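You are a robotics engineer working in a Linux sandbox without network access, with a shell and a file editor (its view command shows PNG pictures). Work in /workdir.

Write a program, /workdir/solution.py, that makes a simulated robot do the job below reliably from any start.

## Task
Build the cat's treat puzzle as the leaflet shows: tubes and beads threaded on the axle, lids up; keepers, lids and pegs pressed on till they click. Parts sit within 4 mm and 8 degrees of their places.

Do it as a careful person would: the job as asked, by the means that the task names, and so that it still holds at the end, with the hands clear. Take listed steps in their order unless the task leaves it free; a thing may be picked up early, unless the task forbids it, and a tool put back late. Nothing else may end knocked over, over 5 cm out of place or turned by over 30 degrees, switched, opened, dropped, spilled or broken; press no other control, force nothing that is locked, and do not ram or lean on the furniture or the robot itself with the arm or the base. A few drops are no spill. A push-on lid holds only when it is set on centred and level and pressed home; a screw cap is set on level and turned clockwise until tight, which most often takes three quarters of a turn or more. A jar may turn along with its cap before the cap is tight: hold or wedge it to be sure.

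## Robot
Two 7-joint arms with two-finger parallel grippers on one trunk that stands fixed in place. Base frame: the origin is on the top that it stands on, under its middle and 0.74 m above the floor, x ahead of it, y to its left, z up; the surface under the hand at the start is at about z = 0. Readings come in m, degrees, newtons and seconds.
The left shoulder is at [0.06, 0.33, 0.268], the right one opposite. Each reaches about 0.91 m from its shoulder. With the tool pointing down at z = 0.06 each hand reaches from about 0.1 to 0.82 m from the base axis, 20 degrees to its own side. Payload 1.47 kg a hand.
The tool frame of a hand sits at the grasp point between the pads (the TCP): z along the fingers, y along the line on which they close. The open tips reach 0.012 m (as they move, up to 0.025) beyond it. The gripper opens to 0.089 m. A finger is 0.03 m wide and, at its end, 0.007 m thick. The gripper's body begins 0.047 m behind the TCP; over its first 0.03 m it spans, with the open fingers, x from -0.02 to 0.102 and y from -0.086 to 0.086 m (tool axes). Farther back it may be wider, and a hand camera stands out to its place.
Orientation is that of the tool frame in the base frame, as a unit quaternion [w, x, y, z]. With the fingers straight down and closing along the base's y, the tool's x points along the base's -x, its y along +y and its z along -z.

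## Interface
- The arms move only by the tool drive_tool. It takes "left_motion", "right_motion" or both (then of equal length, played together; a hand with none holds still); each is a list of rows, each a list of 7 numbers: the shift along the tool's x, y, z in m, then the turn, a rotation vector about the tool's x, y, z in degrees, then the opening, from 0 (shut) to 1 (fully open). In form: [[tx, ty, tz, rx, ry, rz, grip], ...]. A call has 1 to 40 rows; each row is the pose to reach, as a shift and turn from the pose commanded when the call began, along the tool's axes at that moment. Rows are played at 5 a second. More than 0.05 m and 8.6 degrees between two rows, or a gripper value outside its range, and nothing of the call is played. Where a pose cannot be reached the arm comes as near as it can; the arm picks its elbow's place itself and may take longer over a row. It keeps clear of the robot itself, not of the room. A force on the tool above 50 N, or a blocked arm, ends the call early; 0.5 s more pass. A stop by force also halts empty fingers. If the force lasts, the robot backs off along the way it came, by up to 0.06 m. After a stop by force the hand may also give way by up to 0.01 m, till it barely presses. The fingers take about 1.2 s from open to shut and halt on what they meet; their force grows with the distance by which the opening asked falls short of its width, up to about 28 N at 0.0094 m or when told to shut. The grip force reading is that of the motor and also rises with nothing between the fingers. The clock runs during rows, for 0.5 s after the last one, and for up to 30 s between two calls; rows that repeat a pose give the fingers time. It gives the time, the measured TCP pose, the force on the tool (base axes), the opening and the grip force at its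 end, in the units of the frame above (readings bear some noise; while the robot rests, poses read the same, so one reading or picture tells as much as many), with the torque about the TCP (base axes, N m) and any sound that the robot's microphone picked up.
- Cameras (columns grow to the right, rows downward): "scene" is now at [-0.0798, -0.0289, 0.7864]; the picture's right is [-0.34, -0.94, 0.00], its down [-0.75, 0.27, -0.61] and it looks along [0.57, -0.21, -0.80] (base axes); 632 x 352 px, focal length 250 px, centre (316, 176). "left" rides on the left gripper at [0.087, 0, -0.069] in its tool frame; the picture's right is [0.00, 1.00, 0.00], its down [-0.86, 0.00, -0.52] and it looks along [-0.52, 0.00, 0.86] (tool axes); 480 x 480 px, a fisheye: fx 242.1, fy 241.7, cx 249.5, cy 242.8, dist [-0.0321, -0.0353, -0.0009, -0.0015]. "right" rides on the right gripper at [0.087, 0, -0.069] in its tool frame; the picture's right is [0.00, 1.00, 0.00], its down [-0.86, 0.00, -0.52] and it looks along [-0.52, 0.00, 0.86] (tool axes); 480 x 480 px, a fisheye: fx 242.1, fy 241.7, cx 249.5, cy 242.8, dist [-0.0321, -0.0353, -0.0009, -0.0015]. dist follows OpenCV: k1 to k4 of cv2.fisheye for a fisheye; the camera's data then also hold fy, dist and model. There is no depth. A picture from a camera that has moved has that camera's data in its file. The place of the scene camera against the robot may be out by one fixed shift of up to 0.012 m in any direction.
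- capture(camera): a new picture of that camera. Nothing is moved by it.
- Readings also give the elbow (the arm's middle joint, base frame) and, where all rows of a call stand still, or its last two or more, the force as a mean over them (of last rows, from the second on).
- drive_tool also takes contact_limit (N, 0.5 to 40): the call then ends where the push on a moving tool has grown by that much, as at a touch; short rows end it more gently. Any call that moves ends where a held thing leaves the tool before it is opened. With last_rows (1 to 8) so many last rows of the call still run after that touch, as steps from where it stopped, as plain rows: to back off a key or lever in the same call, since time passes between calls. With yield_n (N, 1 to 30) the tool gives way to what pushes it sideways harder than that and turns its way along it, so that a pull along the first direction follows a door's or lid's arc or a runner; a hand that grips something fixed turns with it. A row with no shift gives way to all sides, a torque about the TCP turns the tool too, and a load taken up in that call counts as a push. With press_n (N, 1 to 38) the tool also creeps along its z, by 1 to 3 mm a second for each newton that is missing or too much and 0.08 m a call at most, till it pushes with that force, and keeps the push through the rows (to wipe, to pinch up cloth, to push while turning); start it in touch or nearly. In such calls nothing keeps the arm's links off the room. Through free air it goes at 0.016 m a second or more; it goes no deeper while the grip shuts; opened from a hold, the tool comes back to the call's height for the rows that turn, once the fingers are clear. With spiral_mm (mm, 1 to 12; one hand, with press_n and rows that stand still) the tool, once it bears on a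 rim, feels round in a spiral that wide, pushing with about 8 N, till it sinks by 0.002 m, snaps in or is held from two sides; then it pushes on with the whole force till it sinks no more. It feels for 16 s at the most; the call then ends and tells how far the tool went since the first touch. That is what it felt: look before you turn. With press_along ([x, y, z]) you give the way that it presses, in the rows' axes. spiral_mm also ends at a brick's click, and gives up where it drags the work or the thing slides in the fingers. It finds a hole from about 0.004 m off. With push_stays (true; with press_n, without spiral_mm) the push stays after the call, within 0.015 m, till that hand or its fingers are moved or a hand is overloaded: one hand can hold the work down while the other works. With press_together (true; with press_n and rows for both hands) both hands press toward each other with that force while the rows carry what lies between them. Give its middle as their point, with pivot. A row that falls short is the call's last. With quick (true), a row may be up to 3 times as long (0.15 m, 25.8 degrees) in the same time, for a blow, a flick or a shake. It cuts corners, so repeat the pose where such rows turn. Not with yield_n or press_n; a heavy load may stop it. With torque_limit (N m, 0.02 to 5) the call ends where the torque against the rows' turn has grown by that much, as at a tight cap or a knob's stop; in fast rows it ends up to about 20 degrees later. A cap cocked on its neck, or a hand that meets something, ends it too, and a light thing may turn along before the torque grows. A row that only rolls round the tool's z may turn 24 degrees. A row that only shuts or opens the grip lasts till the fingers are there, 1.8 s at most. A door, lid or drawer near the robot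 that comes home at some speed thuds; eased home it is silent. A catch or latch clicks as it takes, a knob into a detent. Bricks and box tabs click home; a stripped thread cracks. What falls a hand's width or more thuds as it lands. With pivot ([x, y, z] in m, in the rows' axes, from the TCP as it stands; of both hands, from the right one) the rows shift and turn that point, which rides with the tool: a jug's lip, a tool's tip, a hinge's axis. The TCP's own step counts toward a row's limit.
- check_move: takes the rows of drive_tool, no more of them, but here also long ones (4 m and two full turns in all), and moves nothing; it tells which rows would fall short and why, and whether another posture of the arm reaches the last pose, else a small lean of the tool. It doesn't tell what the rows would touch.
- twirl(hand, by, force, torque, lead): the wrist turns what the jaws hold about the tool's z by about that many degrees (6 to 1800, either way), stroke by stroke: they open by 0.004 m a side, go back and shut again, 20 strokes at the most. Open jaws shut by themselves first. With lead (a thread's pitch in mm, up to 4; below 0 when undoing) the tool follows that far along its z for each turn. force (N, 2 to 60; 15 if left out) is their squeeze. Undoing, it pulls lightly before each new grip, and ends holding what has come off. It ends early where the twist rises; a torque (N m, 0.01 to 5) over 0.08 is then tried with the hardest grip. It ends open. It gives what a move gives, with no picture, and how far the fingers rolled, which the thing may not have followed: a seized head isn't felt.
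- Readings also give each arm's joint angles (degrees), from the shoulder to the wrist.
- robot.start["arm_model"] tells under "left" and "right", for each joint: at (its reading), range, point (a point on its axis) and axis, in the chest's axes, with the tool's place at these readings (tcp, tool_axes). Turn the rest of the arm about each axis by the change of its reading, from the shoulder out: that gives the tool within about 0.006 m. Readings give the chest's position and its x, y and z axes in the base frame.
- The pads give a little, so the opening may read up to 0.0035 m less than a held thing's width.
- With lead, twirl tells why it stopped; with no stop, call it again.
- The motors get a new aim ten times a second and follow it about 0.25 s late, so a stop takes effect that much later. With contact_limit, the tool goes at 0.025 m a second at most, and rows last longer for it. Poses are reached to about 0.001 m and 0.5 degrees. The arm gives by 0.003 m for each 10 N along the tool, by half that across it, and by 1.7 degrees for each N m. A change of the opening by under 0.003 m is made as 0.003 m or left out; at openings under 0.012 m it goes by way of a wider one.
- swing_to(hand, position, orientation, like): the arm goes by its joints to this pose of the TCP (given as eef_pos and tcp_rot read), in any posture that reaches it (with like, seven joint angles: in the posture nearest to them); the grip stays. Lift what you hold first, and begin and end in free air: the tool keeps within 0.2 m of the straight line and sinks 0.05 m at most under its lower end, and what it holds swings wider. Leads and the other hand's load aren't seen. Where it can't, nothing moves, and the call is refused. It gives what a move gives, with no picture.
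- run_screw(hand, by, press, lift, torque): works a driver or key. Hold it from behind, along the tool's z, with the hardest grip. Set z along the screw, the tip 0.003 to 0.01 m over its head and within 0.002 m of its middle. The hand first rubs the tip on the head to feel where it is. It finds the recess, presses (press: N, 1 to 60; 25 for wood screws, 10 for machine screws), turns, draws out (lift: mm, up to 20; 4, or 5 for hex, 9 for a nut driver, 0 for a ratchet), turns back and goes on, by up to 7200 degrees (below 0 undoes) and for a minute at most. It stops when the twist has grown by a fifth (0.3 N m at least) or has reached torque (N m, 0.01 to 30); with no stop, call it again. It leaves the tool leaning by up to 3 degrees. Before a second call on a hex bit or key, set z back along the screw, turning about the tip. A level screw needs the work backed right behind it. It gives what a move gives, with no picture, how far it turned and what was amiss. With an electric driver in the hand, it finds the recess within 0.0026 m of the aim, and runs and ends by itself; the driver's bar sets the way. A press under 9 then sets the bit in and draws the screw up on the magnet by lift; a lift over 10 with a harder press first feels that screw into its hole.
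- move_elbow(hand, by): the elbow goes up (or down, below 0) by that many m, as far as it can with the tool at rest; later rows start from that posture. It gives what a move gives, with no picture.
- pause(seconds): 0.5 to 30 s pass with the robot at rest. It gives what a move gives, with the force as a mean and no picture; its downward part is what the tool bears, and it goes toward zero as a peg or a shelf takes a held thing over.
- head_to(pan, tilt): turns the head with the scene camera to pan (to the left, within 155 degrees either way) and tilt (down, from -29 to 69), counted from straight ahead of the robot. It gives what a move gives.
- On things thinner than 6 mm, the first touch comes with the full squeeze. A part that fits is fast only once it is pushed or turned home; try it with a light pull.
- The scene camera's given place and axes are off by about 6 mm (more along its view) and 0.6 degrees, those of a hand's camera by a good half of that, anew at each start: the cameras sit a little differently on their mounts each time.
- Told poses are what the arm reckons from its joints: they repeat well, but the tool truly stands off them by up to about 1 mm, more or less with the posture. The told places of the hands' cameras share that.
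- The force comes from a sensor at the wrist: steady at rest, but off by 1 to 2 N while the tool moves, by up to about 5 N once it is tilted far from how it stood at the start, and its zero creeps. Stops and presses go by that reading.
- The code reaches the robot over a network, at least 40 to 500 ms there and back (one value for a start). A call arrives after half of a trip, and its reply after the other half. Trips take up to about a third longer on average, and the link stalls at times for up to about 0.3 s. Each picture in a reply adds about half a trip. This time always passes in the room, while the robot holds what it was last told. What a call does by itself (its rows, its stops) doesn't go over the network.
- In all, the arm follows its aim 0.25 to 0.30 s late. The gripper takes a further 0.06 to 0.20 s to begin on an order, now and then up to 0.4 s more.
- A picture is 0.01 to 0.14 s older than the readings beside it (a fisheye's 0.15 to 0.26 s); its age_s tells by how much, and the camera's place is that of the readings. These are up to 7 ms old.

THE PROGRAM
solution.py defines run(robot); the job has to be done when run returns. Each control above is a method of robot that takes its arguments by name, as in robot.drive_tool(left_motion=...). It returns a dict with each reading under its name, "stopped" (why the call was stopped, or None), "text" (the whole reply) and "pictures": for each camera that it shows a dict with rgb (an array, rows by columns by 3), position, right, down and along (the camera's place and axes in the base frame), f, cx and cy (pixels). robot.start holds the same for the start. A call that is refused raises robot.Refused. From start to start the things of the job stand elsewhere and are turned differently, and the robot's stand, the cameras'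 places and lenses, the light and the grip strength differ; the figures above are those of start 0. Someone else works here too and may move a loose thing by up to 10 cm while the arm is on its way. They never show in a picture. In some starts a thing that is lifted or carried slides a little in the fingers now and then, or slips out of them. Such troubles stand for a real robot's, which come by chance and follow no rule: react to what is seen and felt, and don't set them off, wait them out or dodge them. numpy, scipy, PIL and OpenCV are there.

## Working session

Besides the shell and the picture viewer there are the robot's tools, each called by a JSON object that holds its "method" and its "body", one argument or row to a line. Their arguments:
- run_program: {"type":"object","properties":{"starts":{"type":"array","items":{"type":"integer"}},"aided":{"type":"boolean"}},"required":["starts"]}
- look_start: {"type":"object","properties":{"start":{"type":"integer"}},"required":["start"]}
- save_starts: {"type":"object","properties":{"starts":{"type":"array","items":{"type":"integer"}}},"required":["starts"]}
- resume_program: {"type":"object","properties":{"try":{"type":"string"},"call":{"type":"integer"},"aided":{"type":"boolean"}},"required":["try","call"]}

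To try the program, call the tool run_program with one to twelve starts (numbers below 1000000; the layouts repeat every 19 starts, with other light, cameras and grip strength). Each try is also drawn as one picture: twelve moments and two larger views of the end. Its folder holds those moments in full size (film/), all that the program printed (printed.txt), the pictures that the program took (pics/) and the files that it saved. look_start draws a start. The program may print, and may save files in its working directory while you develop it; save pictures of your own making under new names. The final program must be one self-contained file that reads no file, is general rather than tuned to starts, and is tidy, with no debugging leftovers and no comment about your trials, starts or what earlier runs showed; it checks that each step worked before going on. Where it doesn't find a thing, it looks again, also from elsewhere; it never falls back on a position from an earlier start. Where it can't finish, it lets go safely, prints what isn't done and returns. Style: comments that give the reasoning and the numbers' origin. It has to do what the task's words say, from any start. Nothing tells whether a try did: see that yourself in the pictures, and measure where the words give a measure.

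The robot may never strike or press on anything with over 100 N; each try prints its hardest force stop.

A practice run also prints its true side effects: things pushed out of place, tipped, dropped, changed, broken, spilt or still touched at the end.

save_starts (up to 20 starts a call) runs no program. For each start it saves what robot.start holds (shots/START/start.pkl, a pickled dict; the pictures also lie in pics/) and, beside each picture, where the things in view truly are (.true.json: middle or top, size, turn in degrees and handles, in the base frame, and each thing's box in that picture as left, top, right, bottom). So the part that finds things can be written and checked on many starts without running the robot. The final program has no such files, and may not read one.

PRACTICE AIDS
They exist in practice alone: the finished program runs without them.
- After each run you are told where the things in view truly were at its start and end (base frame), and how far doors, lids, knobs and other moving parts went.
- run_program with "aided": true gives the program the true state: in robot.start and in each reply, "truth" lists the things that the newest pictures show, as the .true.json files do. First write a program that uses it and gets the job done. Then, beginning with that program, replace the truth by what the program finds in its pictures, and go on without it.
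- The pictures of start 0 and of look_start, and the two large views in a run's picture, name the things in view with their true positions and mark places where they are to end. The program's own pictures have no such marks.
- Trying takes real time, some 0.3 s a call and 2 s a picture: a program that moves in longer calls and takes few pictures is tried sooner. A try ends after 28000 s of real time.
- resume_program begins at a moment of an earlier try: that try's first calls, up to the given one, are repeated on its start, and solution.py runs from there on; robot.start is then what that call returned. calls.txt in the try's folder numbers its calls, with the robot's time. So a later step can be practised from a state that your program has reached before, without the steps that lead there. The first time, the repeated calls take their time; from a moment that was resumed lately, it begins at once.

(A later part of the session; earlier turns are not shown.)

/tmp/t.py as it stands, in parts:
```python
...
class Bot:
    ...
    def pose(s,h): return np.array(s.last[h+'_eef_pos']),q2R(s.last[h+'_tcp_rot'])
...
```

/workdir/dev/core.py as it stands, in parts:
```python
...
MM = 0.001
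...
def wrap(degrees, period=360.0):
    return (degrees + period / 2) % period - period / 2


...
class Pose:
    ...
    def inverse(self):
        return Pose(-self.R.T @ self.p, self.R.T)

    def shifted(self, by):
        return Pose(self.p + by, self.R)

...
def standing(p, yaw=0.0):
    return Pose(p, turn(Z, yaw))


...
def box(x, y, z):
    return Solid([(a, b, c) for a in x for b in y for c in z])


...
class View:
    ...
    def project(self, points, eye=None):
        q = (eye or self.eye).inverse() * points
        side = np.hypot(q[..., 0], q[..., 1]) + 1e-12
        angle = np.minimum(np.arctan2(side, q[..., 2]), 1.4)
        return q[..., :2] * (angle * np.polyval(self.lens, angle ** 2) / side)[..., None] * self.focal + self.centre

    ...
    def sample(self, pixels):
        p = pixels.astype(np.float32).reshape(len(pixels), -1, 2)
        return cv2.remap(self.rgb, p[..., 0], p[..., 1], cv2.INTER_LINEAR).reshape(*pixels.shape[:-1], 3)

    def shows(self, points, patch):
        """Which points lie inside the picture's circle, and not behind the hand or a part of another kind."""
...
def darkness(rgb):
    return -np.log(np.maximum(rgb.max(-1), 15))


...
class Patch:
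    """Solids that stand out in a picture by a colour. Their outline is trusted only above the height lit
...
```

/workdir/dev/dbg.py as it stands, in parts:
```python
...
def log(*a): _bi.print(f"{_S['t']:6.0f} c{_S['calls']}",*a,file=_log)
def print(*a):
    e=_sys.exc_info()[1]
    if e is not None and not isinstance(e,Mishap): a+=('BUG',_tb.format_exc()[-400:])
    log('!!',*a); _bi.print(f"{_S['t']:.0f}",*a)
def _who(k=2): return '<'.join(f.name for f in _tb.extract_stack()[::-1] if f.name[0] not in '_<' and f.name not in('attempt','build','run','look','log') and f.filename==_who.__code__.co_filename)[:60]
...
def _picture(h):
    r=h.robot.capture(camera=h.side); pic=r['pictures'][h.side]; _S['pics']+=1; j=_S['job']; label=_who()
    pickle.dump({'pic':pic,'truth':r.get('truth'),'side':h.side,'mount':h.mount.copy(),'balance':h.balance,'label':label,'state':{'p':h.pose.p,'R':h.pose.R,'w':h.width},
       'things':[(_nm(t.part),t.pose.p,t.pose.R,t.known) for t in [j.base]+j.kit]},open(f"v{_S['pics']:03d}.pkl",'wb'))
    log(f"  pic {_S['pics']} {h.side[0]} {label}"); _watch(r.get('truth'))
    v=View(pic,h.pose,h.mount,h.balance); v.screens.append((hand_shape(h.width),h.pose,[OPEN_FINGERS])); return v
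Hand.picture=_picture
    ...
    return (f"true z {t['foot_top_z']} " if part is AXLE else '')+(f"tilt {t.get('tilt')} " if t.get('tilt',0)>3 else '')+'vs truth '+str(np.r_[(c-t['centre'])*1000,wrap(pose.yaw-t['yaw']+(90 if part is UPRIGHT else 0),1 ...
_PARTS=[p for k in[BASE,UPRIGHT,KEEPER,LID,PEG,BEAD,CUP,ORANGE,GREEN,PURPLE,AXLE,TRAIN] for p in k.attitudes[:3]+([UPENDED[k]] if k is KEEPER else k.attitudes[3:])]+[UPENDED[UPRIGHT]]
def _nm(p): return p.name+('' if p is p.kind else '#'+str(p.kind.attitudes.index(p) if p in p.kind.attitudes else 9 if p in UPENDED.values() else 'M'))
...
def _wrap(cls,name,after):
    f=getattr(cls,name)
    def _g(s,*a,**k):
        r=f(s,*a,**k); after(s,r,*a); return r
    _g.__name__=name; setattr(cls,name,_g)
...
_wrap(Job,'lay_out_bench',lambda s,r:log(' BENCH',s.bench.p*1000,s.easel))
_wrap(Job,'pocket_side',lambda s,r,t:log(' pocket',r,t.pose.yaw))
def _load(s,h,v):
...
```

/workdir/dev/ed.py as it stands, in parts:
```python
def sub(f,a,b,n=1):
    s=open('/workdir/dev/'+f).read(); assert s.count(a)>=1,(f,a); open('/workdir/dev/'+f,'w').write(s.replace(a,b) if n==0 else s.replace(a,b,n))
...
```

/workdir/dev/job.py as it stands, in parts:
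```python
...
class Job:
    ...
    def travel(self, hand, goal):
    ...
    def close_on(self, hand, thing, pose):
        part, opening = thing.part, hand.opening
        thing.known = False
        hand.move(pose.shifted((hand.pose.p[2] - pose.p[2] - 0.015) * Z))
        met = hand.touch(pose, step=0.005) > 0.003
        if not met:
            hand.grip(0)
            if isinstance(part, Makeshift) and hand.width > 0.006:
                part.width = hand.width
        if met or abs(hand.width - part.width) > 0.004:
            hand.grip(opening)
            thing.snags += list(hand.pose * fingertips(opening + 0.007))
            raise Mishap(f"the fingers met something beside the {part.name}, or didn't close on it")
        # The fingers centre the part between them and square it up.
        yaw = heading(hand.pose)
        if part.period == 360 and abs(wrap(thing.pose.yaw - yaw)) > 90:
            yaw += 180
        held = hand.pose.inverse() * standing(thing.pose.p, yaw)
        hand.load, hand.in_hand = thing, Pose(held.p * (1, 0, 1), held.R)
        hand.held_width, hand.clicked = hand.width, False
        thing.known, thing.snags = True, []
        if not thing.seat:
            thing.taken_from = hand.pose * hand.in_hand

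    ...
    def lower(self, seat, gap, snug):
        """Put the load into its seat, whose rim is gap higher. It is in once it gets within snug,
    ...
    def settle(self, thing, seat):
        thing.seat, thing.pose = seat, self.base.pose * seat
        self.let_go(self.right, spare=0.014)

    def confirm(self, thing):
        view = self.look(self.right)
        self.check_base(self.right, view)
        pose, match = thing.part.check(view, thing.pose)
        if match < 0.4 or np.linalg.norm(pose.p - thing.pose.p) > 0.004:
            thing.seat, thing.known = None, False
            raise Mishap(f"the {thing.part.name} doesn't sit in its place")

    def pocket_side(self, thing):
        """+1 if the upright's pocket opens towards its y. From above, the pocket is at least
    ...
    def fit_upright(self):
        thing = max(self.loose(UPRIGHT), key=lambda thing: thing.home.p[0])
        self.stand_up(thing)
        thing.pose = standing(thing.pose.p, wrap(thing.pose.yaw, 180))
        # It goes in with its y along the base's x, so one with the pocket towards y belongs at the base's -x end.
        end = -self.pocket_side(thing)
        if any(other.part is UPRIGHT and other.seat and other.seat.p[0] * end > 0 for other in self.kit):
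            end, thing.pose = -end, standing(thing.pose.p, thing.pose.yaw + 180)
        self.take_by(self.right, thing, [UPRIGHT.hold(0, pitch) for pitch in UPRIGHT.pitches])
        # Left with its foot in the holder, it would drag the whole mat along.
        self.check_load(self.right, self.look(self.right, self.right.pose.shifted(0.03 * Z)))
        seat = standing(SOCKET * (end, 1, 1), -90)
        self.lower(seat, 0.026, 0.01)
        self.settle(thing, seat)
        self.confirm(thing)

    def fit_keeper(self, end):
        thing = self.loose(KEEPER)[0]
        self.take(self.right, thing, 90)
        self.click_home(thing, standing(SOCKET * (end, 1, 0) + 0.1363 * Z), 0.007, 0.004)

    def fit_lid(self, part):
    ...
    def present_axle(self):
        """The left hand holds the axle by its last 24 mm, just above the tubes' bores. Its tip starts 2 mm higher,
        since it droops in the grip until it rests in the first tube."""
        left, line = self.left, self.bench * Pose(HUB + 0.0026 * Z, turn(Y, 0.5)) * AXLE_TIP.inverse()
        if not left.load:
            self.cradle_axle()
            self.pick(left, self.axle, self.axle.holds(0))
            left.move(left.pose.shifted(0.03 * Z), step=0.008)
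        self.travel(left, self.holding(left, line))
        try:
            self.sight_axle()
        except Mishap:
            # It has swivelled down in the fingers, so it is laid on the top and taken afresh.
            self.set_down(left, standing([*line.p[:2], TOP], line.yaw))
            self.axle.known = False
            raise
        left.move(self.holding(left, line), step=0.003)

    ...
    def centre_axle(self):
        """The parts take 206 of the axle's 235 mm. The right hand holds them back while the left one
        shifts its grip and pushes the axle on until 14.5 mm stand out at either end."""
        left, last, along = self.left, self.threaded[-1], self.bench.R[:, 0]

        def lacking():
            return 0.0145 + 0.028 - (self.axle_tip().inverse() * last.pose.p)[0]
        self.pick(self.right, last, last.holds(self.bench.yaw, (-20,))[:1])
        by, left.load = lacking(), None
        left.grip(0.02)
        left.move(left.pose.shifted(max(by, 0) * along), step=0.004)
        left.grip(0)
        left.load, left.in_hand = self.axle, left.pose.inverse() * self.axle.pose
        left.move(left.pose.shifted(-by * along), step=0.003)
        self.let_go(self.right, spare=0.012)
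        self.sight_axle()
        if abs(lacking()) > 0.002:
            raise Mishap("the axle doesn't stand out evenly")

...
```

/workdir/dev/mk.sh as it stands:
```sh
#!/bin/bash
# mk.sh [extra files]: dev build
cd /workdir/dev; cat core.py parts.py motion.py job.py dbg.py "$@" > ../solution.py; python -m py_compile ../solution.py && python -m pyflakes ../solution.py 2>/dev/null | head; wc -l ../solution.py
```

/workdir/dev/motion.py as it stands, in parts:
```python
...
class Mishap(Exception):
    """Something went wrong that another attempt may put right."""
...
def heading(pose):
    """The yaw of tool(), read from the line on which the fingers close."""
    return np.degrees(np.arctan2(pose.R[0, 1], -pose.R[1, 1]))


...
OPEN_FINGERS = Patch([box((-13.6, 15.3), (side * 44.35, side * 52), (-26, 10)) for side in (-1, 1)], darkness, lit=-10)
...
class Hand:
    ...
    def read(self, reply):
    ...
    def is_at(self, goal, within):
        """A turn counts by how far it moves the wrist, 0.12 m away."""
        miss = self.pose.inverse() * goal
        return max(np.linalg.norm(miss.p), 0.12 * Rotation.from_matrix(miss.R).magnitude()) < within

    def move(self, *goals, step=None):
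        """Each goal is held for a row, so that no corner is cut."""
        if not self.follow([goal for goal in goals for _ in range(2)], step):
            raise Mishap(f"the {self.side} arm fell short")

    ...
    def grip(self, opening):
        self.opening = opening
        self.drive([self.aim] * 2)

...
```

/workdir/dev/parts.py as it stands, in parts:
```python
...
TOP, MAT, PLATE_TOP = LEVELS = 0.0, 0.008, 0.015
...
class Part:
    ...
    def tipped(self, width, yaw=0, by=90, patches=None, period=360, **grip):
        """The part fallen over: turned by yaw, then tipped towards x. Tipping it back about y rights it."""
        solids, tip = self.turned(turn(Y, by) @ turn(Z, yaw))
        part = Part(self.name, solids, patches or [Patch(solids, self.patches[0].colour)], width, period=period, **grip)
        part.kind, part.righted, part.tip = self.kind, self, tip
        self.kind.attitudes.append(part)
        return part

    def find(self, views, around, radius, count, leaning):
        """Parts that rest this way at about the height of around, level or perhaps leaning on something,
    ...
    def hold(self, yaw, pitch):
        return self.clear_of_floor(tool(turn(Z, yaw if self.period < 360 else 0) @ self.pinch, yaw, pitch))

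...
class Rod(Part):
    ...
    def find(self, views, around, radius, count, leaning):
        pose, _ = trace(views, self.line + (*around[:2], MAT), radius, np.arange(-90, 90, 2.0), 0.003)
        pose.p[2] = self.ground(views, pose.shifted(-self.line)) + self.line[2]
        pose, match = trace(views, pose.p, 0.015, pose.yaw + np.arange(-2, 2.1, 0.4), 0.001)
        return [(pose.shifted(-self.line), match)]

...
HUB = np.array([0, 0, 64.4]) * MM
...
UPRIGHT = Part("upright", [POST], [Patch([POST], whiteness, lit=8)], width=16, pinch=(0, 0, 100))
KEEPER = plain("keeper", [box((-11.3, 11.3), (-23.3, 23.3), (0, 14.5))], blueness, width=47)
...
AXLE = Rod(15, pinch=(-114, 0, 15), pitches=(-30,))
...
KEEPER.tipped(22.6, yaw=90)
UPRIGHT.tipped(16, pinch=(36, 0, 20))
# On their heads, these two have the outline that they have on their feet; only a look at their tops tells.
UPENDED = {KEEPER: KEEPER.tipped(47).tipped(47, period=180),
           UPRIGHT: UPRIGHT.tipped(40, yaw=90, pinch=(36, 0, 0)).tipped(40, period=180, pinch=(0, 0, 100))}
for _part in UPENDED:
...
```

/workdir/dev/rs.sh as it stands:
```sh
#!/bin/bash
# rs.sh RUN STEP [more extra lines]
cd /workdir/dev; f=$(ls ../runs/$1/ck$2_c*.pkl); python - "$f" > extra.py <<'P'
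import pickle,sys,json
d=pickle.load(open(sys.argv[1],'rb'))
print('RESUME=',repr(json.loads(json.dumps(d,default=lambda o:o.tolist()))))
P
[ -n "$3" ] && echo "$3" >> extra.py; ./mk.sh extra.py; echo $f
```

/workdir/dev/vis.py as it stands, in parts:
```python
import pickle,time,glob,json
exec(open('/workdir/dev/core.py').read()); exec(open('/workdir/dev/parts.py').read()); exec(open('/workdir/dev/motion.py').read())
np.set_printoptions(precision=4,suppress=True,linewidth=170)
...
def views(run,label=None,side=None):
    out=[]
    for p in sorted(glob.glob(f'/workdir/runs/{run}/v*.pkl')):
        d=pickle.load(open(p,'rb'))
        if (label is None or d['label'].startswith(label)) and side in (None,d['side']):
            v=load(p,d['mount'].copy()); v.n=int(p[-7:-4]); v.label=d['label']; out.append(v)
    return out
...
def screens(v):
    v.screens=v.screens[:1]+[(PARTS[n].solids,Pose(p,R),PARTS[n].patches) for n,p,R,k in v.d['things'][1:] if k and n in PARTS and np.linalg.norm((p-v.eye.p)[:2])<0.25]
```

{"method": "resume_program", "body": {
  "try": "056_start62",
  "call": 373,
  "aided": true
}}

```text
start 62: the program ran to its end; ended at 1119 s after 114 calls; force stops 0; side effects: cz tube0 is still touched; picture: runs/057_start62/film.png
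truly, at the start (base frame, m): cat puzzle base middle [0.565, -0.232, 0.021], turned 107.0 degrees; upright middle [0.452, -0.643, 0.072], turned 92.0 degrees; upright middle [0.532, -0.64, 0.072], turned -88.0 degrees; axle middle [0.557, 0.047, 0.023], turned -2.0 degrees; orange treat tube middle [0.559, 0.127, 0.052], turned 88.0 degrees; green treat tube middle [0.459, 0.13, 0.052], turned 88.0 degrees; purple treat tube middle [0.659, 0.124, 0.052], turned 88.0 degrees; spacer bead middle [0.642, -0.647, 0.018], turned 92.0 degrees; spacer bead middle [0.64, -0.587, 0.018], turned 92.0 degrees; paw cup middle [0.638, -0.497, 0.025], turned 92.0 degrees; axle keeper middle [0.45, -0.573, 0.016], turned 92.0 degrees; axle keeper middle [0.53, -0.571, 0.016], turned 92.0 degrees; tube lid middle [0.662, 0.214, 0.015], turned 88.0 degrees; tube lid middle [0.562, 0.217, 0.015], turned 88.0 degrees; tube lid middle [0.462, 0.22, 0.015], turned 88.0 degrees; maze peg middle [0.438, -0.518, 0.03], turned 92.0 degrees
truly, at the end (base frame, m): cat puzzle base middle [0.565, -0.232, 0.021], turned 107.0 degrees; upright middle [0.55, -0.356, 0.079], turned 107.0 degrees; upright middle [0.483, -0.136, 0.079], turned -73.0 degrees; axle middle [0.323, 0.248, 0.063], turned -79.0 degrees; orange treat tube middle [0.337, 0.179, 0.044], turned 101.0 degrees; green treat tube middle [0.322, 0.253, 0.044], turned 101.0 degrees; purple treat tube middle [0.309, 0.327, 0.044], turned 100.0 degrees; spacer bead middle [0.329, 0.216, 0.062], turned 11.0 degrees; spacer bead middle [0.316, 0.29, 0.062], turned 11.0 degrees; paw cup middle [0.637, -0.497, 0.025], turned 92.0 degrees; axle keeper middle [0.45, -0.573, 0.016], turned 92.0 degrees; axle keeper middle [0.529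, -0.57, 0.016], turned 92.0 degrees; tube lid middle [0.662, 0.214, 0.015], turned 88.0 degrees; tube lid middle [0.562, 0.217, 0.015], turned 88.0 degrees; tube lid middle [0.462, 0.22, 0.015], turned 88.0 degrees; maze peg middle [0.438, -0.518, 0.03], turned 92.0 degrees
933 centre_axle: the axle doesn't stand out evenly
958 centre_axle: the axle slipped out of the fingers
964 centre_axle: the left arm was stopped on its way
992 centre_axle: the axle slipped out of the fingers
1013 centre_axle: the axle slipped out of the fingers
1034 centre_axle: the axle slipped out of the fingers
1056 centre_axle: the axle slipped out of the fingers
1077 centre_axle: the axle slipped out of the fingers
1098 centre_axle: the axle slipped out of the fingers
1119 centre_axle: the axle slipped out of the fingers
1119 The hands are not clear.
1119 Not done: centring the axle, letting go of the axle, hanging the axle, spacing the tubes, first keeper, second keeper, lid on the orange tube, lid on the green tube, lid on the purple tube, peg 1, peg 2, peg 3, peg 4, cup, finding all parts in their places at the end
1119 end 114 calls 311 pics
```

```bash
cd /workdir/dev; ./lg 057_start62 0 34 'drive|truth|!!' 40 170; ./lg 056_start62 346 372 'steer|grip|truth|fit|load' 30 150
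```

```text
c2 truth cat puzzle base [0.565, -0.232, 0.021] yaw 107.0 tilt 0
c2 truth upright [0.55, -0.356, 0.079] yaw 107.0 tilt 0
c2 truth upright [0.483, -0.136, 0.079] yaw -73.0 tilt 0
c2 truth axle [0.318, 0.272, 0.065] yaw -80.0 tilt 1
c2 truth orange treat tube [0.334, 0.185, 0.044] yaw 100.0 tilt 0
c2 truth green treat tube [0.321, 0.259, 0.044] yaw 100.0 tilt 0
c2 truth purple treat tube [0.307, 0.332, 0.045] yaw 100.0 tilt 1
c2 truth spacer bead [0.327, 0.221, 0.063] yaw -165.0 tilt 90
c2 truth spacer bead [0.314, 0.295, 0.064] yaw 7.0 tilt 91
c2 truth paw cup [0.637, -0.497, 0.025] yaw 92.0 tilt 0
c2 truth axle keeper [0.45, -0.573, 0.016] yaw 92.0 tilt 0
c2 truth axle keeper [0.529, -0.57, 0.016] yaw 92.0 tilt 0
c2 truth tube lid [0.662, 0.214, 0.015] yaw 88.0 tilt 0
c2 truth tube lid [0.562, 0.217, 0.015] yaw 88.0 tilt 0
c2 truth tube lid [0.462, 0.22, 0.015] yaw 88.0 tilt 0
c2 truth maze peg [0.438, -0.518, 0.03] yaw 92.0 tilt 0
c2 fit check orange tube d [-0.2 -1.5 0. ] [0. 0. 0.] m 0.97 vs truth [0.1 -0.4 0. -0.1]
c3 drive r follow<move<close_on<pic L [298.4 385.1 80.7] [-0.6 0.4 -1. ] R [334.4 184.4 130.4] [0.3 1.1 -0.1]
c4 drive r touch<close_on<pick<cent L [298.4 385. 80.7] [-0.5 0.6 -1. ] R [333.6 184.3 59.6] [0.1 0.9 0.1]
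c5 drive r grip<close_on<pick<centr L [298.4 385.1 80.7] [-0.4 0.8 -0.9] R [334.4 184.5 59.7] [0.1 0.3 0.1]
c6 drive l grip<centre_axle L [298.4 385.1 80.6] [-0.5 0.2 -0.1] R [334.5 184.6 59.7] [0.2 0.6 0. ]
c7 drive l follow<move<centre_axle L [295.4 400.8 80.4] [-0.7 0. 0.1] R [334.5 184.6 59.7] [0.1 0.8 0.2]
c8 drive l grip<centre_axle L [295.4 400.6 80.3] [-0.7 0.1 0.1] R [334.5 184.6 59.7] [0.1 0.9 0. ]
c9 drive l follow<move<centre_axle L [298.8 385.4 80.6] [-0.6 0.5 0.5] R [334.5 184.5 59.7] [0.1 0.6 0.1]
c10 drive r grip<let_go<centre_axle L [298.8 385.4 80.4] [-0.4 0.2 -0.1] R [334.6 184.8 60.1] [0.3 0.9 0.2]
c11 drive r follow<move<let_go<centr L [298.8 385.4 80.4] [-0.7 0.4 -0.1] R [334.1 185.5 146. ] [0.7 0.8 -0.2]
c12 drive r follow<travel<sight_axle L [298.7 385.4 80.4] [-0.4 0.4 -0.1] R [325.6 58.9 180. ] [0.4 1.1 -0.5]
c13 drive r follow<move<travel<sight L [298.8 385.4 80.4] [-0.5 0.4 0. ] R [324.7 60.2 147.5] [0.6 0.9 -0.4]
c15 truth axle [0.321, 0.257, 0.063] yaw -80.0 tilt 1
c15 truth orange treat tube [0.335, 0.18, 0.044] yaw 100.0 tilt 0
c16 drive r follow<travel<sight_axle L [298.9 385.5 80.3] [-0.6 0.4 -0.1] R [424.7 76.6 179.8] [0.4 0.9 -0.2]
c17 drive r follow<move<travel<sight L [298.7 385.4 80.3] [-0.5 0.3 0.1] R [423.6 77.8 148.7] [0.2 1. -0.2]
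c19 fit sight_axle axle d [-0.3 0.1 -0.2] [0.1 0. -0.1] m 0.88 true z [0.058, 0.068] vs truth [0.1 0.6 1.2 -0.2] tip [341. 141.8 62.3]
c19 !! centre_axle: the axle doesn't stand out evenly
c20 drive r follow<put_back L [298.8 385.4 80.3] [-0.4 0.3 0. ] R [423.6 77.3 199.1] [0.6 0.7 -0.5]
c21 drive r follow<travel<pick<centr L [298.7 385.6 80.3] [-0.5 0.2 -0.1] R [334.9 180.3 179.7] [0.5 0.7 -0.4]
c22 drive r follow<move<travel<pick< L [298.8 385.4 80.3] [-0.5 0.3 0. ] R [335.3 179.9 145.2] [0.1 0.9 0.2]
c24 fit check orange tube d [-0. -0.2 0. ] [0. 0. 0.] m 0.89 vs truth [0.1 -0.1 0. -0.2]
c25 drive r follow<move<close_on<pic L [298.8 385.4 80.4] [-0.4 0.4 0.1] R [334.7 180.5 130.9] [0.6 0.7 0. ]
c26 drive r touch<close_on<pick<cent L [298.8 385.4 80.4] [-0.4 0.3 0. ] R [335.4 179.6 59.4] [0.2 1. 0.2]
... 10 more
c346 fit sight_axle axle d [0.3 0.3 -0.3] [0.2 0. 0.2] m 0.98 true z [0.057, 0.071] vs truth [-0.1 0.7 0.1 -0.1] tip [338.1 157. 62.5]
c350 fit check orange tube d [-0. -0.1 0. ] [0. 0. 0.] m 0.95 vs truth [-0.1 0.1 0. 0.4]
c353 grip 0.000 w 0.04 F [0.2 1.1 0.1] J [22 22 32 129 10 19 -58]
c357 load orange tube slid [0. 0. 0.] refit [-0.2 0.8 3.9] m 0.96 vs truth [-0.2 0.2 -0.4 1. ]
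c360 steer [343.3 126.2 60.8] lag [0.2 0.2 -0.1] F [0.3 0.6 0. ] M [-1.1 0.3 0. ] FL [-0.8 0.5 -0.6]
c361 steer [342.5 131.1 60.5] lag [0.1 0.2 0.2] F [0.6 -0.5 0. ] M [-1.3 0.2 -0.1] FL [-0.9 1.5 -0.4]
c362 steer [342. 133.8 60.8] lag [0.2 0. -0.1] F [0.2 0.7 -0.3] M [-1.1 0.3 0.1] FL [-0.5 0.5 -0.4]
c363 steer [341.7 136. 60.5] lag [0. 0.3 0.2] F [0.2 0.6 -0.1] M [-1. 0.2 0. ] FL [-0.7 0.6 -0.6]
c364 steer [340.5 143.6 60.6] lag [-0.1 -0. 0.1] F [0.5 0.8 0.1] M [-1.3 0.6 0.2] FL [-0.5 0.5 -0.7]
c365 steer [339.5 151.2 60.3] lag [-0.3 -0.3 0.4] F [0. 0.6 0. ] M [-1. 0. -0.1] FL [-0.6 0.5 -0.9]
c366 steer [337.7 157.8 60.4] lag [0.1 0.4 0.3] F [0.3 0.6 -0.1] M [-1.2 0.1 0.1] FL [-0.7 0.5 -0.9]
c367 steer [337.1 165.5 60.3] lag [-0.6 0. 0.4] F [0.5 0.6 0. ] M [-0.9 0.6 0.1] FL [-0.5 0.5 -1.1]
c368 steer [335.7 173.4 60.3] lag [-0.5 -0.6 0.4] F [0.3 0.9 -0.1] M [-1.5 0.4 0.1] FL [-0.5 0.2 -1.1]
c369 steer [334.8 180.1 60.4] lag [-0.8 0.1 0.3] F [0.4 1.1 -0.2] M [-1.7 0.4 0.1] FL [-0.4 0.2 -0.9]
c370 steer [333.9 186.1 60.3] lag [-1.2 1.4 0.4] F [0.3 -3.1 1.2] M [-0.5 0.1 0.2] FL [-0.9 3.4 -1.2]
c371 steer [334.2 186.1 60.3] lag [-0.3 0. 0. ] F [-0.4 -2.2 1.1] M [-0.6 0. 0. ] FL [-0.8 3. -1.2]
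c372 grip 0.052 w 0.0517 F [0. 0.7 -0.2] J [34 30 26 116 3 22 -47]
```

```bash
cd /workdir/dev; cat > fl.py <<'E'
def _tr(s,r,*a):
    t=s.robot.capture(camera='right').get('truth') or []
    log('     drive',s.side[0],_who()[:20],[(x['name'][:3],*np.round(np.array(x['centre'])*1000).astype(int).tolist(),x.get('tilt')) for x in t if x['name'][:3] in('ora','pur','gre') or x['name']=='axle'])
_wrap(Hand,'drive',_tr)
Job.retire=lambda j:None
def _once(j,step,*a):
    try: step(*a)
    except Mishap as e: print(e)
    return False
_attempt=_once
E
./rs.sh 056_start62 14 "$(cat fl.py)
STOP_AT=15"
```

```text
2074 ../solution.py
../runs/056_start62/ck14_c373.pkl
```

{"method": "resume_program", "body": {
  "try": "056_start62",
  "call": 373,
  "aided": true
}}

```text
start 62: the program ran to its end; ended at 944 s after 32 calls; force stops 0; side effects: cz axle is still touched; picture: runs/058_start62/film.png
truly, at the start (base frame, m): cat puzzle base middle [0.565, -0.232, 0.021], turned 107.0 degrees; upright middle [0.452, -0.643, 0.072], turned 92.0 degrees; upright middle [0.532, -0.64, 0.072], turned -88.0 degrees; axle middle [0.557, 0.047, 0.023], turned -2.0 degrees; orange treat tube middle [0.559, 0.127, 0.052], turned 88.0 degrees; green treat tube middle [0.459, 0.13, 0.052], turned 88.0 degrees; purple treat tube middle [0.659, 0.124, 0.052], turned 88.0 degrees; spacer bead middle [0.642, -0.647, 0.018], turned 92.0 degrees; spacer bead middle [0.64, -0.587, 0.018], turned 92.0 degrees; paw cup middle [0.638, -0.497, 0.025], turned 92.0 degrees; axle keeper middle [0.45, -0.573, 0.016], turned 92.0 degrees; axle keeper middle [0.53, -0.571, 0.016], turned 92.0 degrees; tube lid middle [0.662, 0.214, 0.015], turned 88.0 degrees; tube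 lid middle [0.562, 0.217, 0.015], turned 88.0 degrees; tube lid middle [0.462, 0.22, 0.015], turned 88.0 degrees; maze peg middle [0.438, -0.518, 0.03], turned 92.0 degrees
truly, at the end (base frame, m): cat puzzle base middle [0.565, -0.232, 0.021], turned 107.0 degrees; upright middle [0.55, -0.356, 0.079], turned 107.0 degrees; upright middle [0.483, -0.136, 0.079], turned -73.0 degrees; axle middle [0.321, 0.258, 0.063], turned -80.0 degrees; orange treat tube middle [0.335, 0.184, 0.044], turned 100.0 degrees; green treat tube middle [0.321, 0.258, 0.044], turned 100.0 degrees; purple treat tube middle [0.308, 0.332, 0.044], turned 100.0 degrees; spacer bead middle [0.328, 0.221, 0.062], turned -170.0 degrees; spacer bead middle [0.315, 0.295, 0.062], turned 10.0 degrees; paw cup middle [0.637, -0.497, 0.025], turned 92.0 degrees; axle keeper middle [0.45, -0.573, 0.016], turned 92.0 degrees; axle keeper middle [0.529, -0.57, 0.016], turned 92.0 degrees; tube lid middle [0.662, 0.214, 0.015], turned 88.0 degrees; tube lid middle [0.562, 0.217, 0.015], turned 88.0 degrees; tube lid middle [0.462, 0.22, 0.015], turned 88.0 degrees; maze peg middle [0.438, -0.518, 0.03], turned 92.0 degrees
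943 The hands are not clear.
943 Not done: centring the axle, letting go of the axle, hanging the axle, spacing the tubes, first keeper, second keeper, lid on the orange tube, lid on the green tube, lid on the purple tube, peg 1, peg 2, peg 3, peg 4, cup, finding all parts in their places at the end
943 end 32 calls 303 pics
```

```bash
cd /workdir/dev; ./lg 058_start62 0 60 'drive|!!' 20 190
```

```text
c4 drive r follow<move<close_on [('axl', 318, 272, 65, 1), ('ora', 334, 185, 44, 0), ('gre', 321, 259, 44, 0), ('pur', 307, 332, 45, 1)]
c6 drive r touch<close_on<pick< [('axl', 318, 272, 65, 1), ('ora', 334, 185, 44, 0), ('gre', 321, 258, 44, 0), ('pur', 307, 332, 44, 1)]
c8 drive r grip<close_on<pick<c [('axl', 318, 272, 65, 1), ('ora', 334, 185, 44, 0), ('gre', 321, 259, 44, 0), ('pur', 308, 333, 45, 1)]
c10 drive l grip<centre_axle [('axl', 319, 272, 63, 1), ('ora', 334, 185, 44, 0), ('gre', 321, 259, 44, 0), ('pur', 308, 332, 44, 0)]
c12 drive l follow<move<centre_a [('axl', 319, 272, 63, 1), ('ora', 334, 185, 44, 0), ('gre', 321, 259, 44, 0), ('pur', 308, 332, 44, 0)]
c14 drive l grip<centre_axle [('axl', 319, 272, 63, 1), ('ora', 334, 185, 44, 0), ('gre', 321, 259, 44, 0), ('pur', 308, 332, 44, 0)]
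c16 drive l follow<move<centre_a [('axl', 321, 258, 63, 1), ('ora', 335, 185, 44, 0), ('gre', 321, 258, 44, 0), ('pur', 308, 332, 44, 0)]
c18 drive r grip<let_go<centre_a [('axl', 321, 258, 63, 1), ('ora', 335, 184, 44, 0), ('gre', 321, 258, 44, 0), ('pur', 308, 332, 44, 0)]
c20 drive r follow<move<let_go<c [('axl', 321, 258, 63, 1), ('ora', 335, 184, 44, 0), ('gre', 321, 258, 44, 0), ('pur', 308, 332, 44, 0)]
c22 drive r follow<travel<sight_ [('axl', 321, 258, 63, 1), ('ora', 335, 184, 44, 0), ('gre', 321, 258, 44, 0), ('pur', 308, 332, 44, 0)]
c24 drive r follow<move<travel<s [('axl', 321, 258, 63, 1), ('ora', 335, 184, 44, 0), ('gre', 321, 258, 44, 0), ('pur', 308, 332, 44, 0)]
c28 drive r follow<travel<sight_ [('axl', 321, 258, 63, 1), ('ora', 335, 184, 44, 0), ('gre', 321, 258, 44, 0), ('pur', 308, 332, 44, 0)]
c30 drive r follow<move<travel<s [('axl', 321, 258, 63, 1), ('ora', 335, 184, 44, 0), ('gre', 321, 258, 44, 0), ('pur', 308, 332, 44, 0)]
c32 !! The hands are not clear.
c32 !! Not done: centring the axle, letting go of the axle, hanging the axle, spacing the tubes, first keeper, second keeper, lid on the orange tube, lid on the green tube, lid on the purple
c32 !! end 32 calls 303 pics
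```

```bash
cd /workdir/dev; sed -i 's/^def _tr(s,r,\*a):/def _tr(s,r,*a):\n    if _S["calls"]<8: return/' fl.py; ./rs.sh 056_start62 14 "$(cat fl.py)
STOP_AT=15"
```

```text
2075 ../solution.py
../runs/056_start62/ck14_c373.pkl
```

{"method": "resume_program", "body": {
  "try": "056_start62",
  "call": 373,
  "aided": true
}}

```text
start 62: the program ran to its end; ended at 940 s after 27 calls; force stops 0; side effects: cz axle is still touched; picture: runs/059_start62/film.png
truly, at the start (base frame, m): cat puzzle base middle [0.565, -0.232, 0.021], turned 107.0 degrees; upright middle [0.452, -0.643, 0.072], turned 92.0 degrees; upright middle [0.532, -0.64, 0.072], turned -88.0 degrees; axle middle [0.557, 0.047, 0.023], turned -2.0 degrees; orange treat tube middle [0.559, 0.127, 0.052], turned 88.0 degrees; green treat tube middle [0.459, 0.13, 0.052], turned 88.0 degrees; purple treat tube middle [0.659, 0.124, 0.052], turned 88.0 degrees; spacer bead middle [0.642, -0.647, 0.018], turned 92.0 degrees; spacer bead middle [0.64, -0.587, 0.018], turned 92.0 degrees; paw cup middle [0.638, -0.497, 0.025], turned 92.0 degrees; axle keeper middle [0.45, -0.573, 0.016], turned 92.0 degrees; axle keeper middle [0.53, -0.571, 0.016], turned 92.0 degrees; tube lid middle [0.662, 0.214, 0.015], turned 88.0 degrees; tube lid middle [0.562, 0.217, 0.015], turned 88.0 degrees; tube lid middle [0.462, 0.22, 0.015], turned 88.0 degrees; maze peg middle [0.438, -0.518, 0.03], turned 92.0 degrees
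truly, at the end (base frame, m): cat puzzle base middle [0.565, -0.232, 0.021], turned 107.0 degrees; upright middle [0.55, -0.356, 0.079], turned 107.0 degrees; upright middle [0.483, -0.136, 0.079], turned -73.0 degrees; axle middle [0.321, 0.258, 0.063], turned -80.0 degrees; orange treat tube middle [0.334, 0.185, 0.044], turned 100.0 degrees; green treat tube middle [0.321, 0.258, 0.044], turned 100.0 degrees; purple treat tube middle [0.308, 0.332, 0.044], turned 100.0 degrees; spacer bead middle [0.328, 0.221, 0.062], turned -170.0 degrees; spacer bead middle [0.314, 0.295, 0.062], turned 10.0 degrees; paw cup middle [0.637, -0.497, 0.025], turned 92.0 degrees; axle keeper middle [0.45, -0.573, 0.016], turned 92.0 degrees; axle keeper middle [0.529, -0.57, 0.016], turned 92.0 degrees; tube lid middle [0.662, 0.214, 0.015], turned 88.0 degrees; tube lid middle [0.562, 0.217, 0.015], turned 88.0 degrees; tube lid middle [0.462, 0.22, 0.015], turned 88.0 degrees; maze peg middle [0.438, -0.518, 0.03], turned 92.0 degrees
939 The hands are not clear.
939 Not done: centring the axle, letting go of the axle, hanging the axle, spacing the tubes, first keeper, second keeper, lid on the orange tube, lid on the green tube, lid on the purple tube, peg 1, peg 2, peg 3, peg 4, cup, finding all parts in their places at the end
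939 end 27 calls 303 pics
```

```bash
cd /workdir/dev; ./lg 059_start62 0 60 'drive|!! cen|!! the' 7 190
```

```text
c9 drive l grip<centre_axle [('axl', 319, 272, 63, 6), ('ora', 334, 185, 44, 0), ('gre', 321, 258, 44, 0), ('pur', 307, 332, 44, 0)]
c11 drive l follow<move<centre_a [('axl', 321, 258, 63, 6), ('ora', 334, 184, 44, 0), ('gre', 321, 258, 44, 0), ('pur', 308, 332, 44, 0)]
c13 drive r grip<let_go<centre_a [('axl', 321, 258, 63, 6), ('ora', 334, 184, 44, 0), ('gre', 321, 258, 44, 0), ('pur', 308, 332, 44, 0)]
c15 drive r follow<move<let_go<c [('axl', 321, 258, 63, 6), ('ora', 334, 184, 44, 0), ('gre', 321, 258, 44, 0), ('pur', 308, 332, 44, 0)]
c17 drive r follow<travel<sight_ [('axl', 321, 257, 63, 6), ('ora', 334, 184, 44, 0), ('gre', 321, 258, 44, 0), ('pur', 308, 332, 44, 0)]
c19 drive r follow<move<travel<s [('axl', 321, 258, 63, 6), ('ora', 334, 185, 44, 0), ('gre', 321, 258, 44, 0), ('pur', 308, 332, 44, 0)]
c23 drive r follow<travel<sight_ [('axl', 321, 258, 63, 6), ('ora', 334, 185, 44, 0), ('gre', 321, 258, 44, 0), ('pur', 308, 332, 44, 0)]
... 1 more
```

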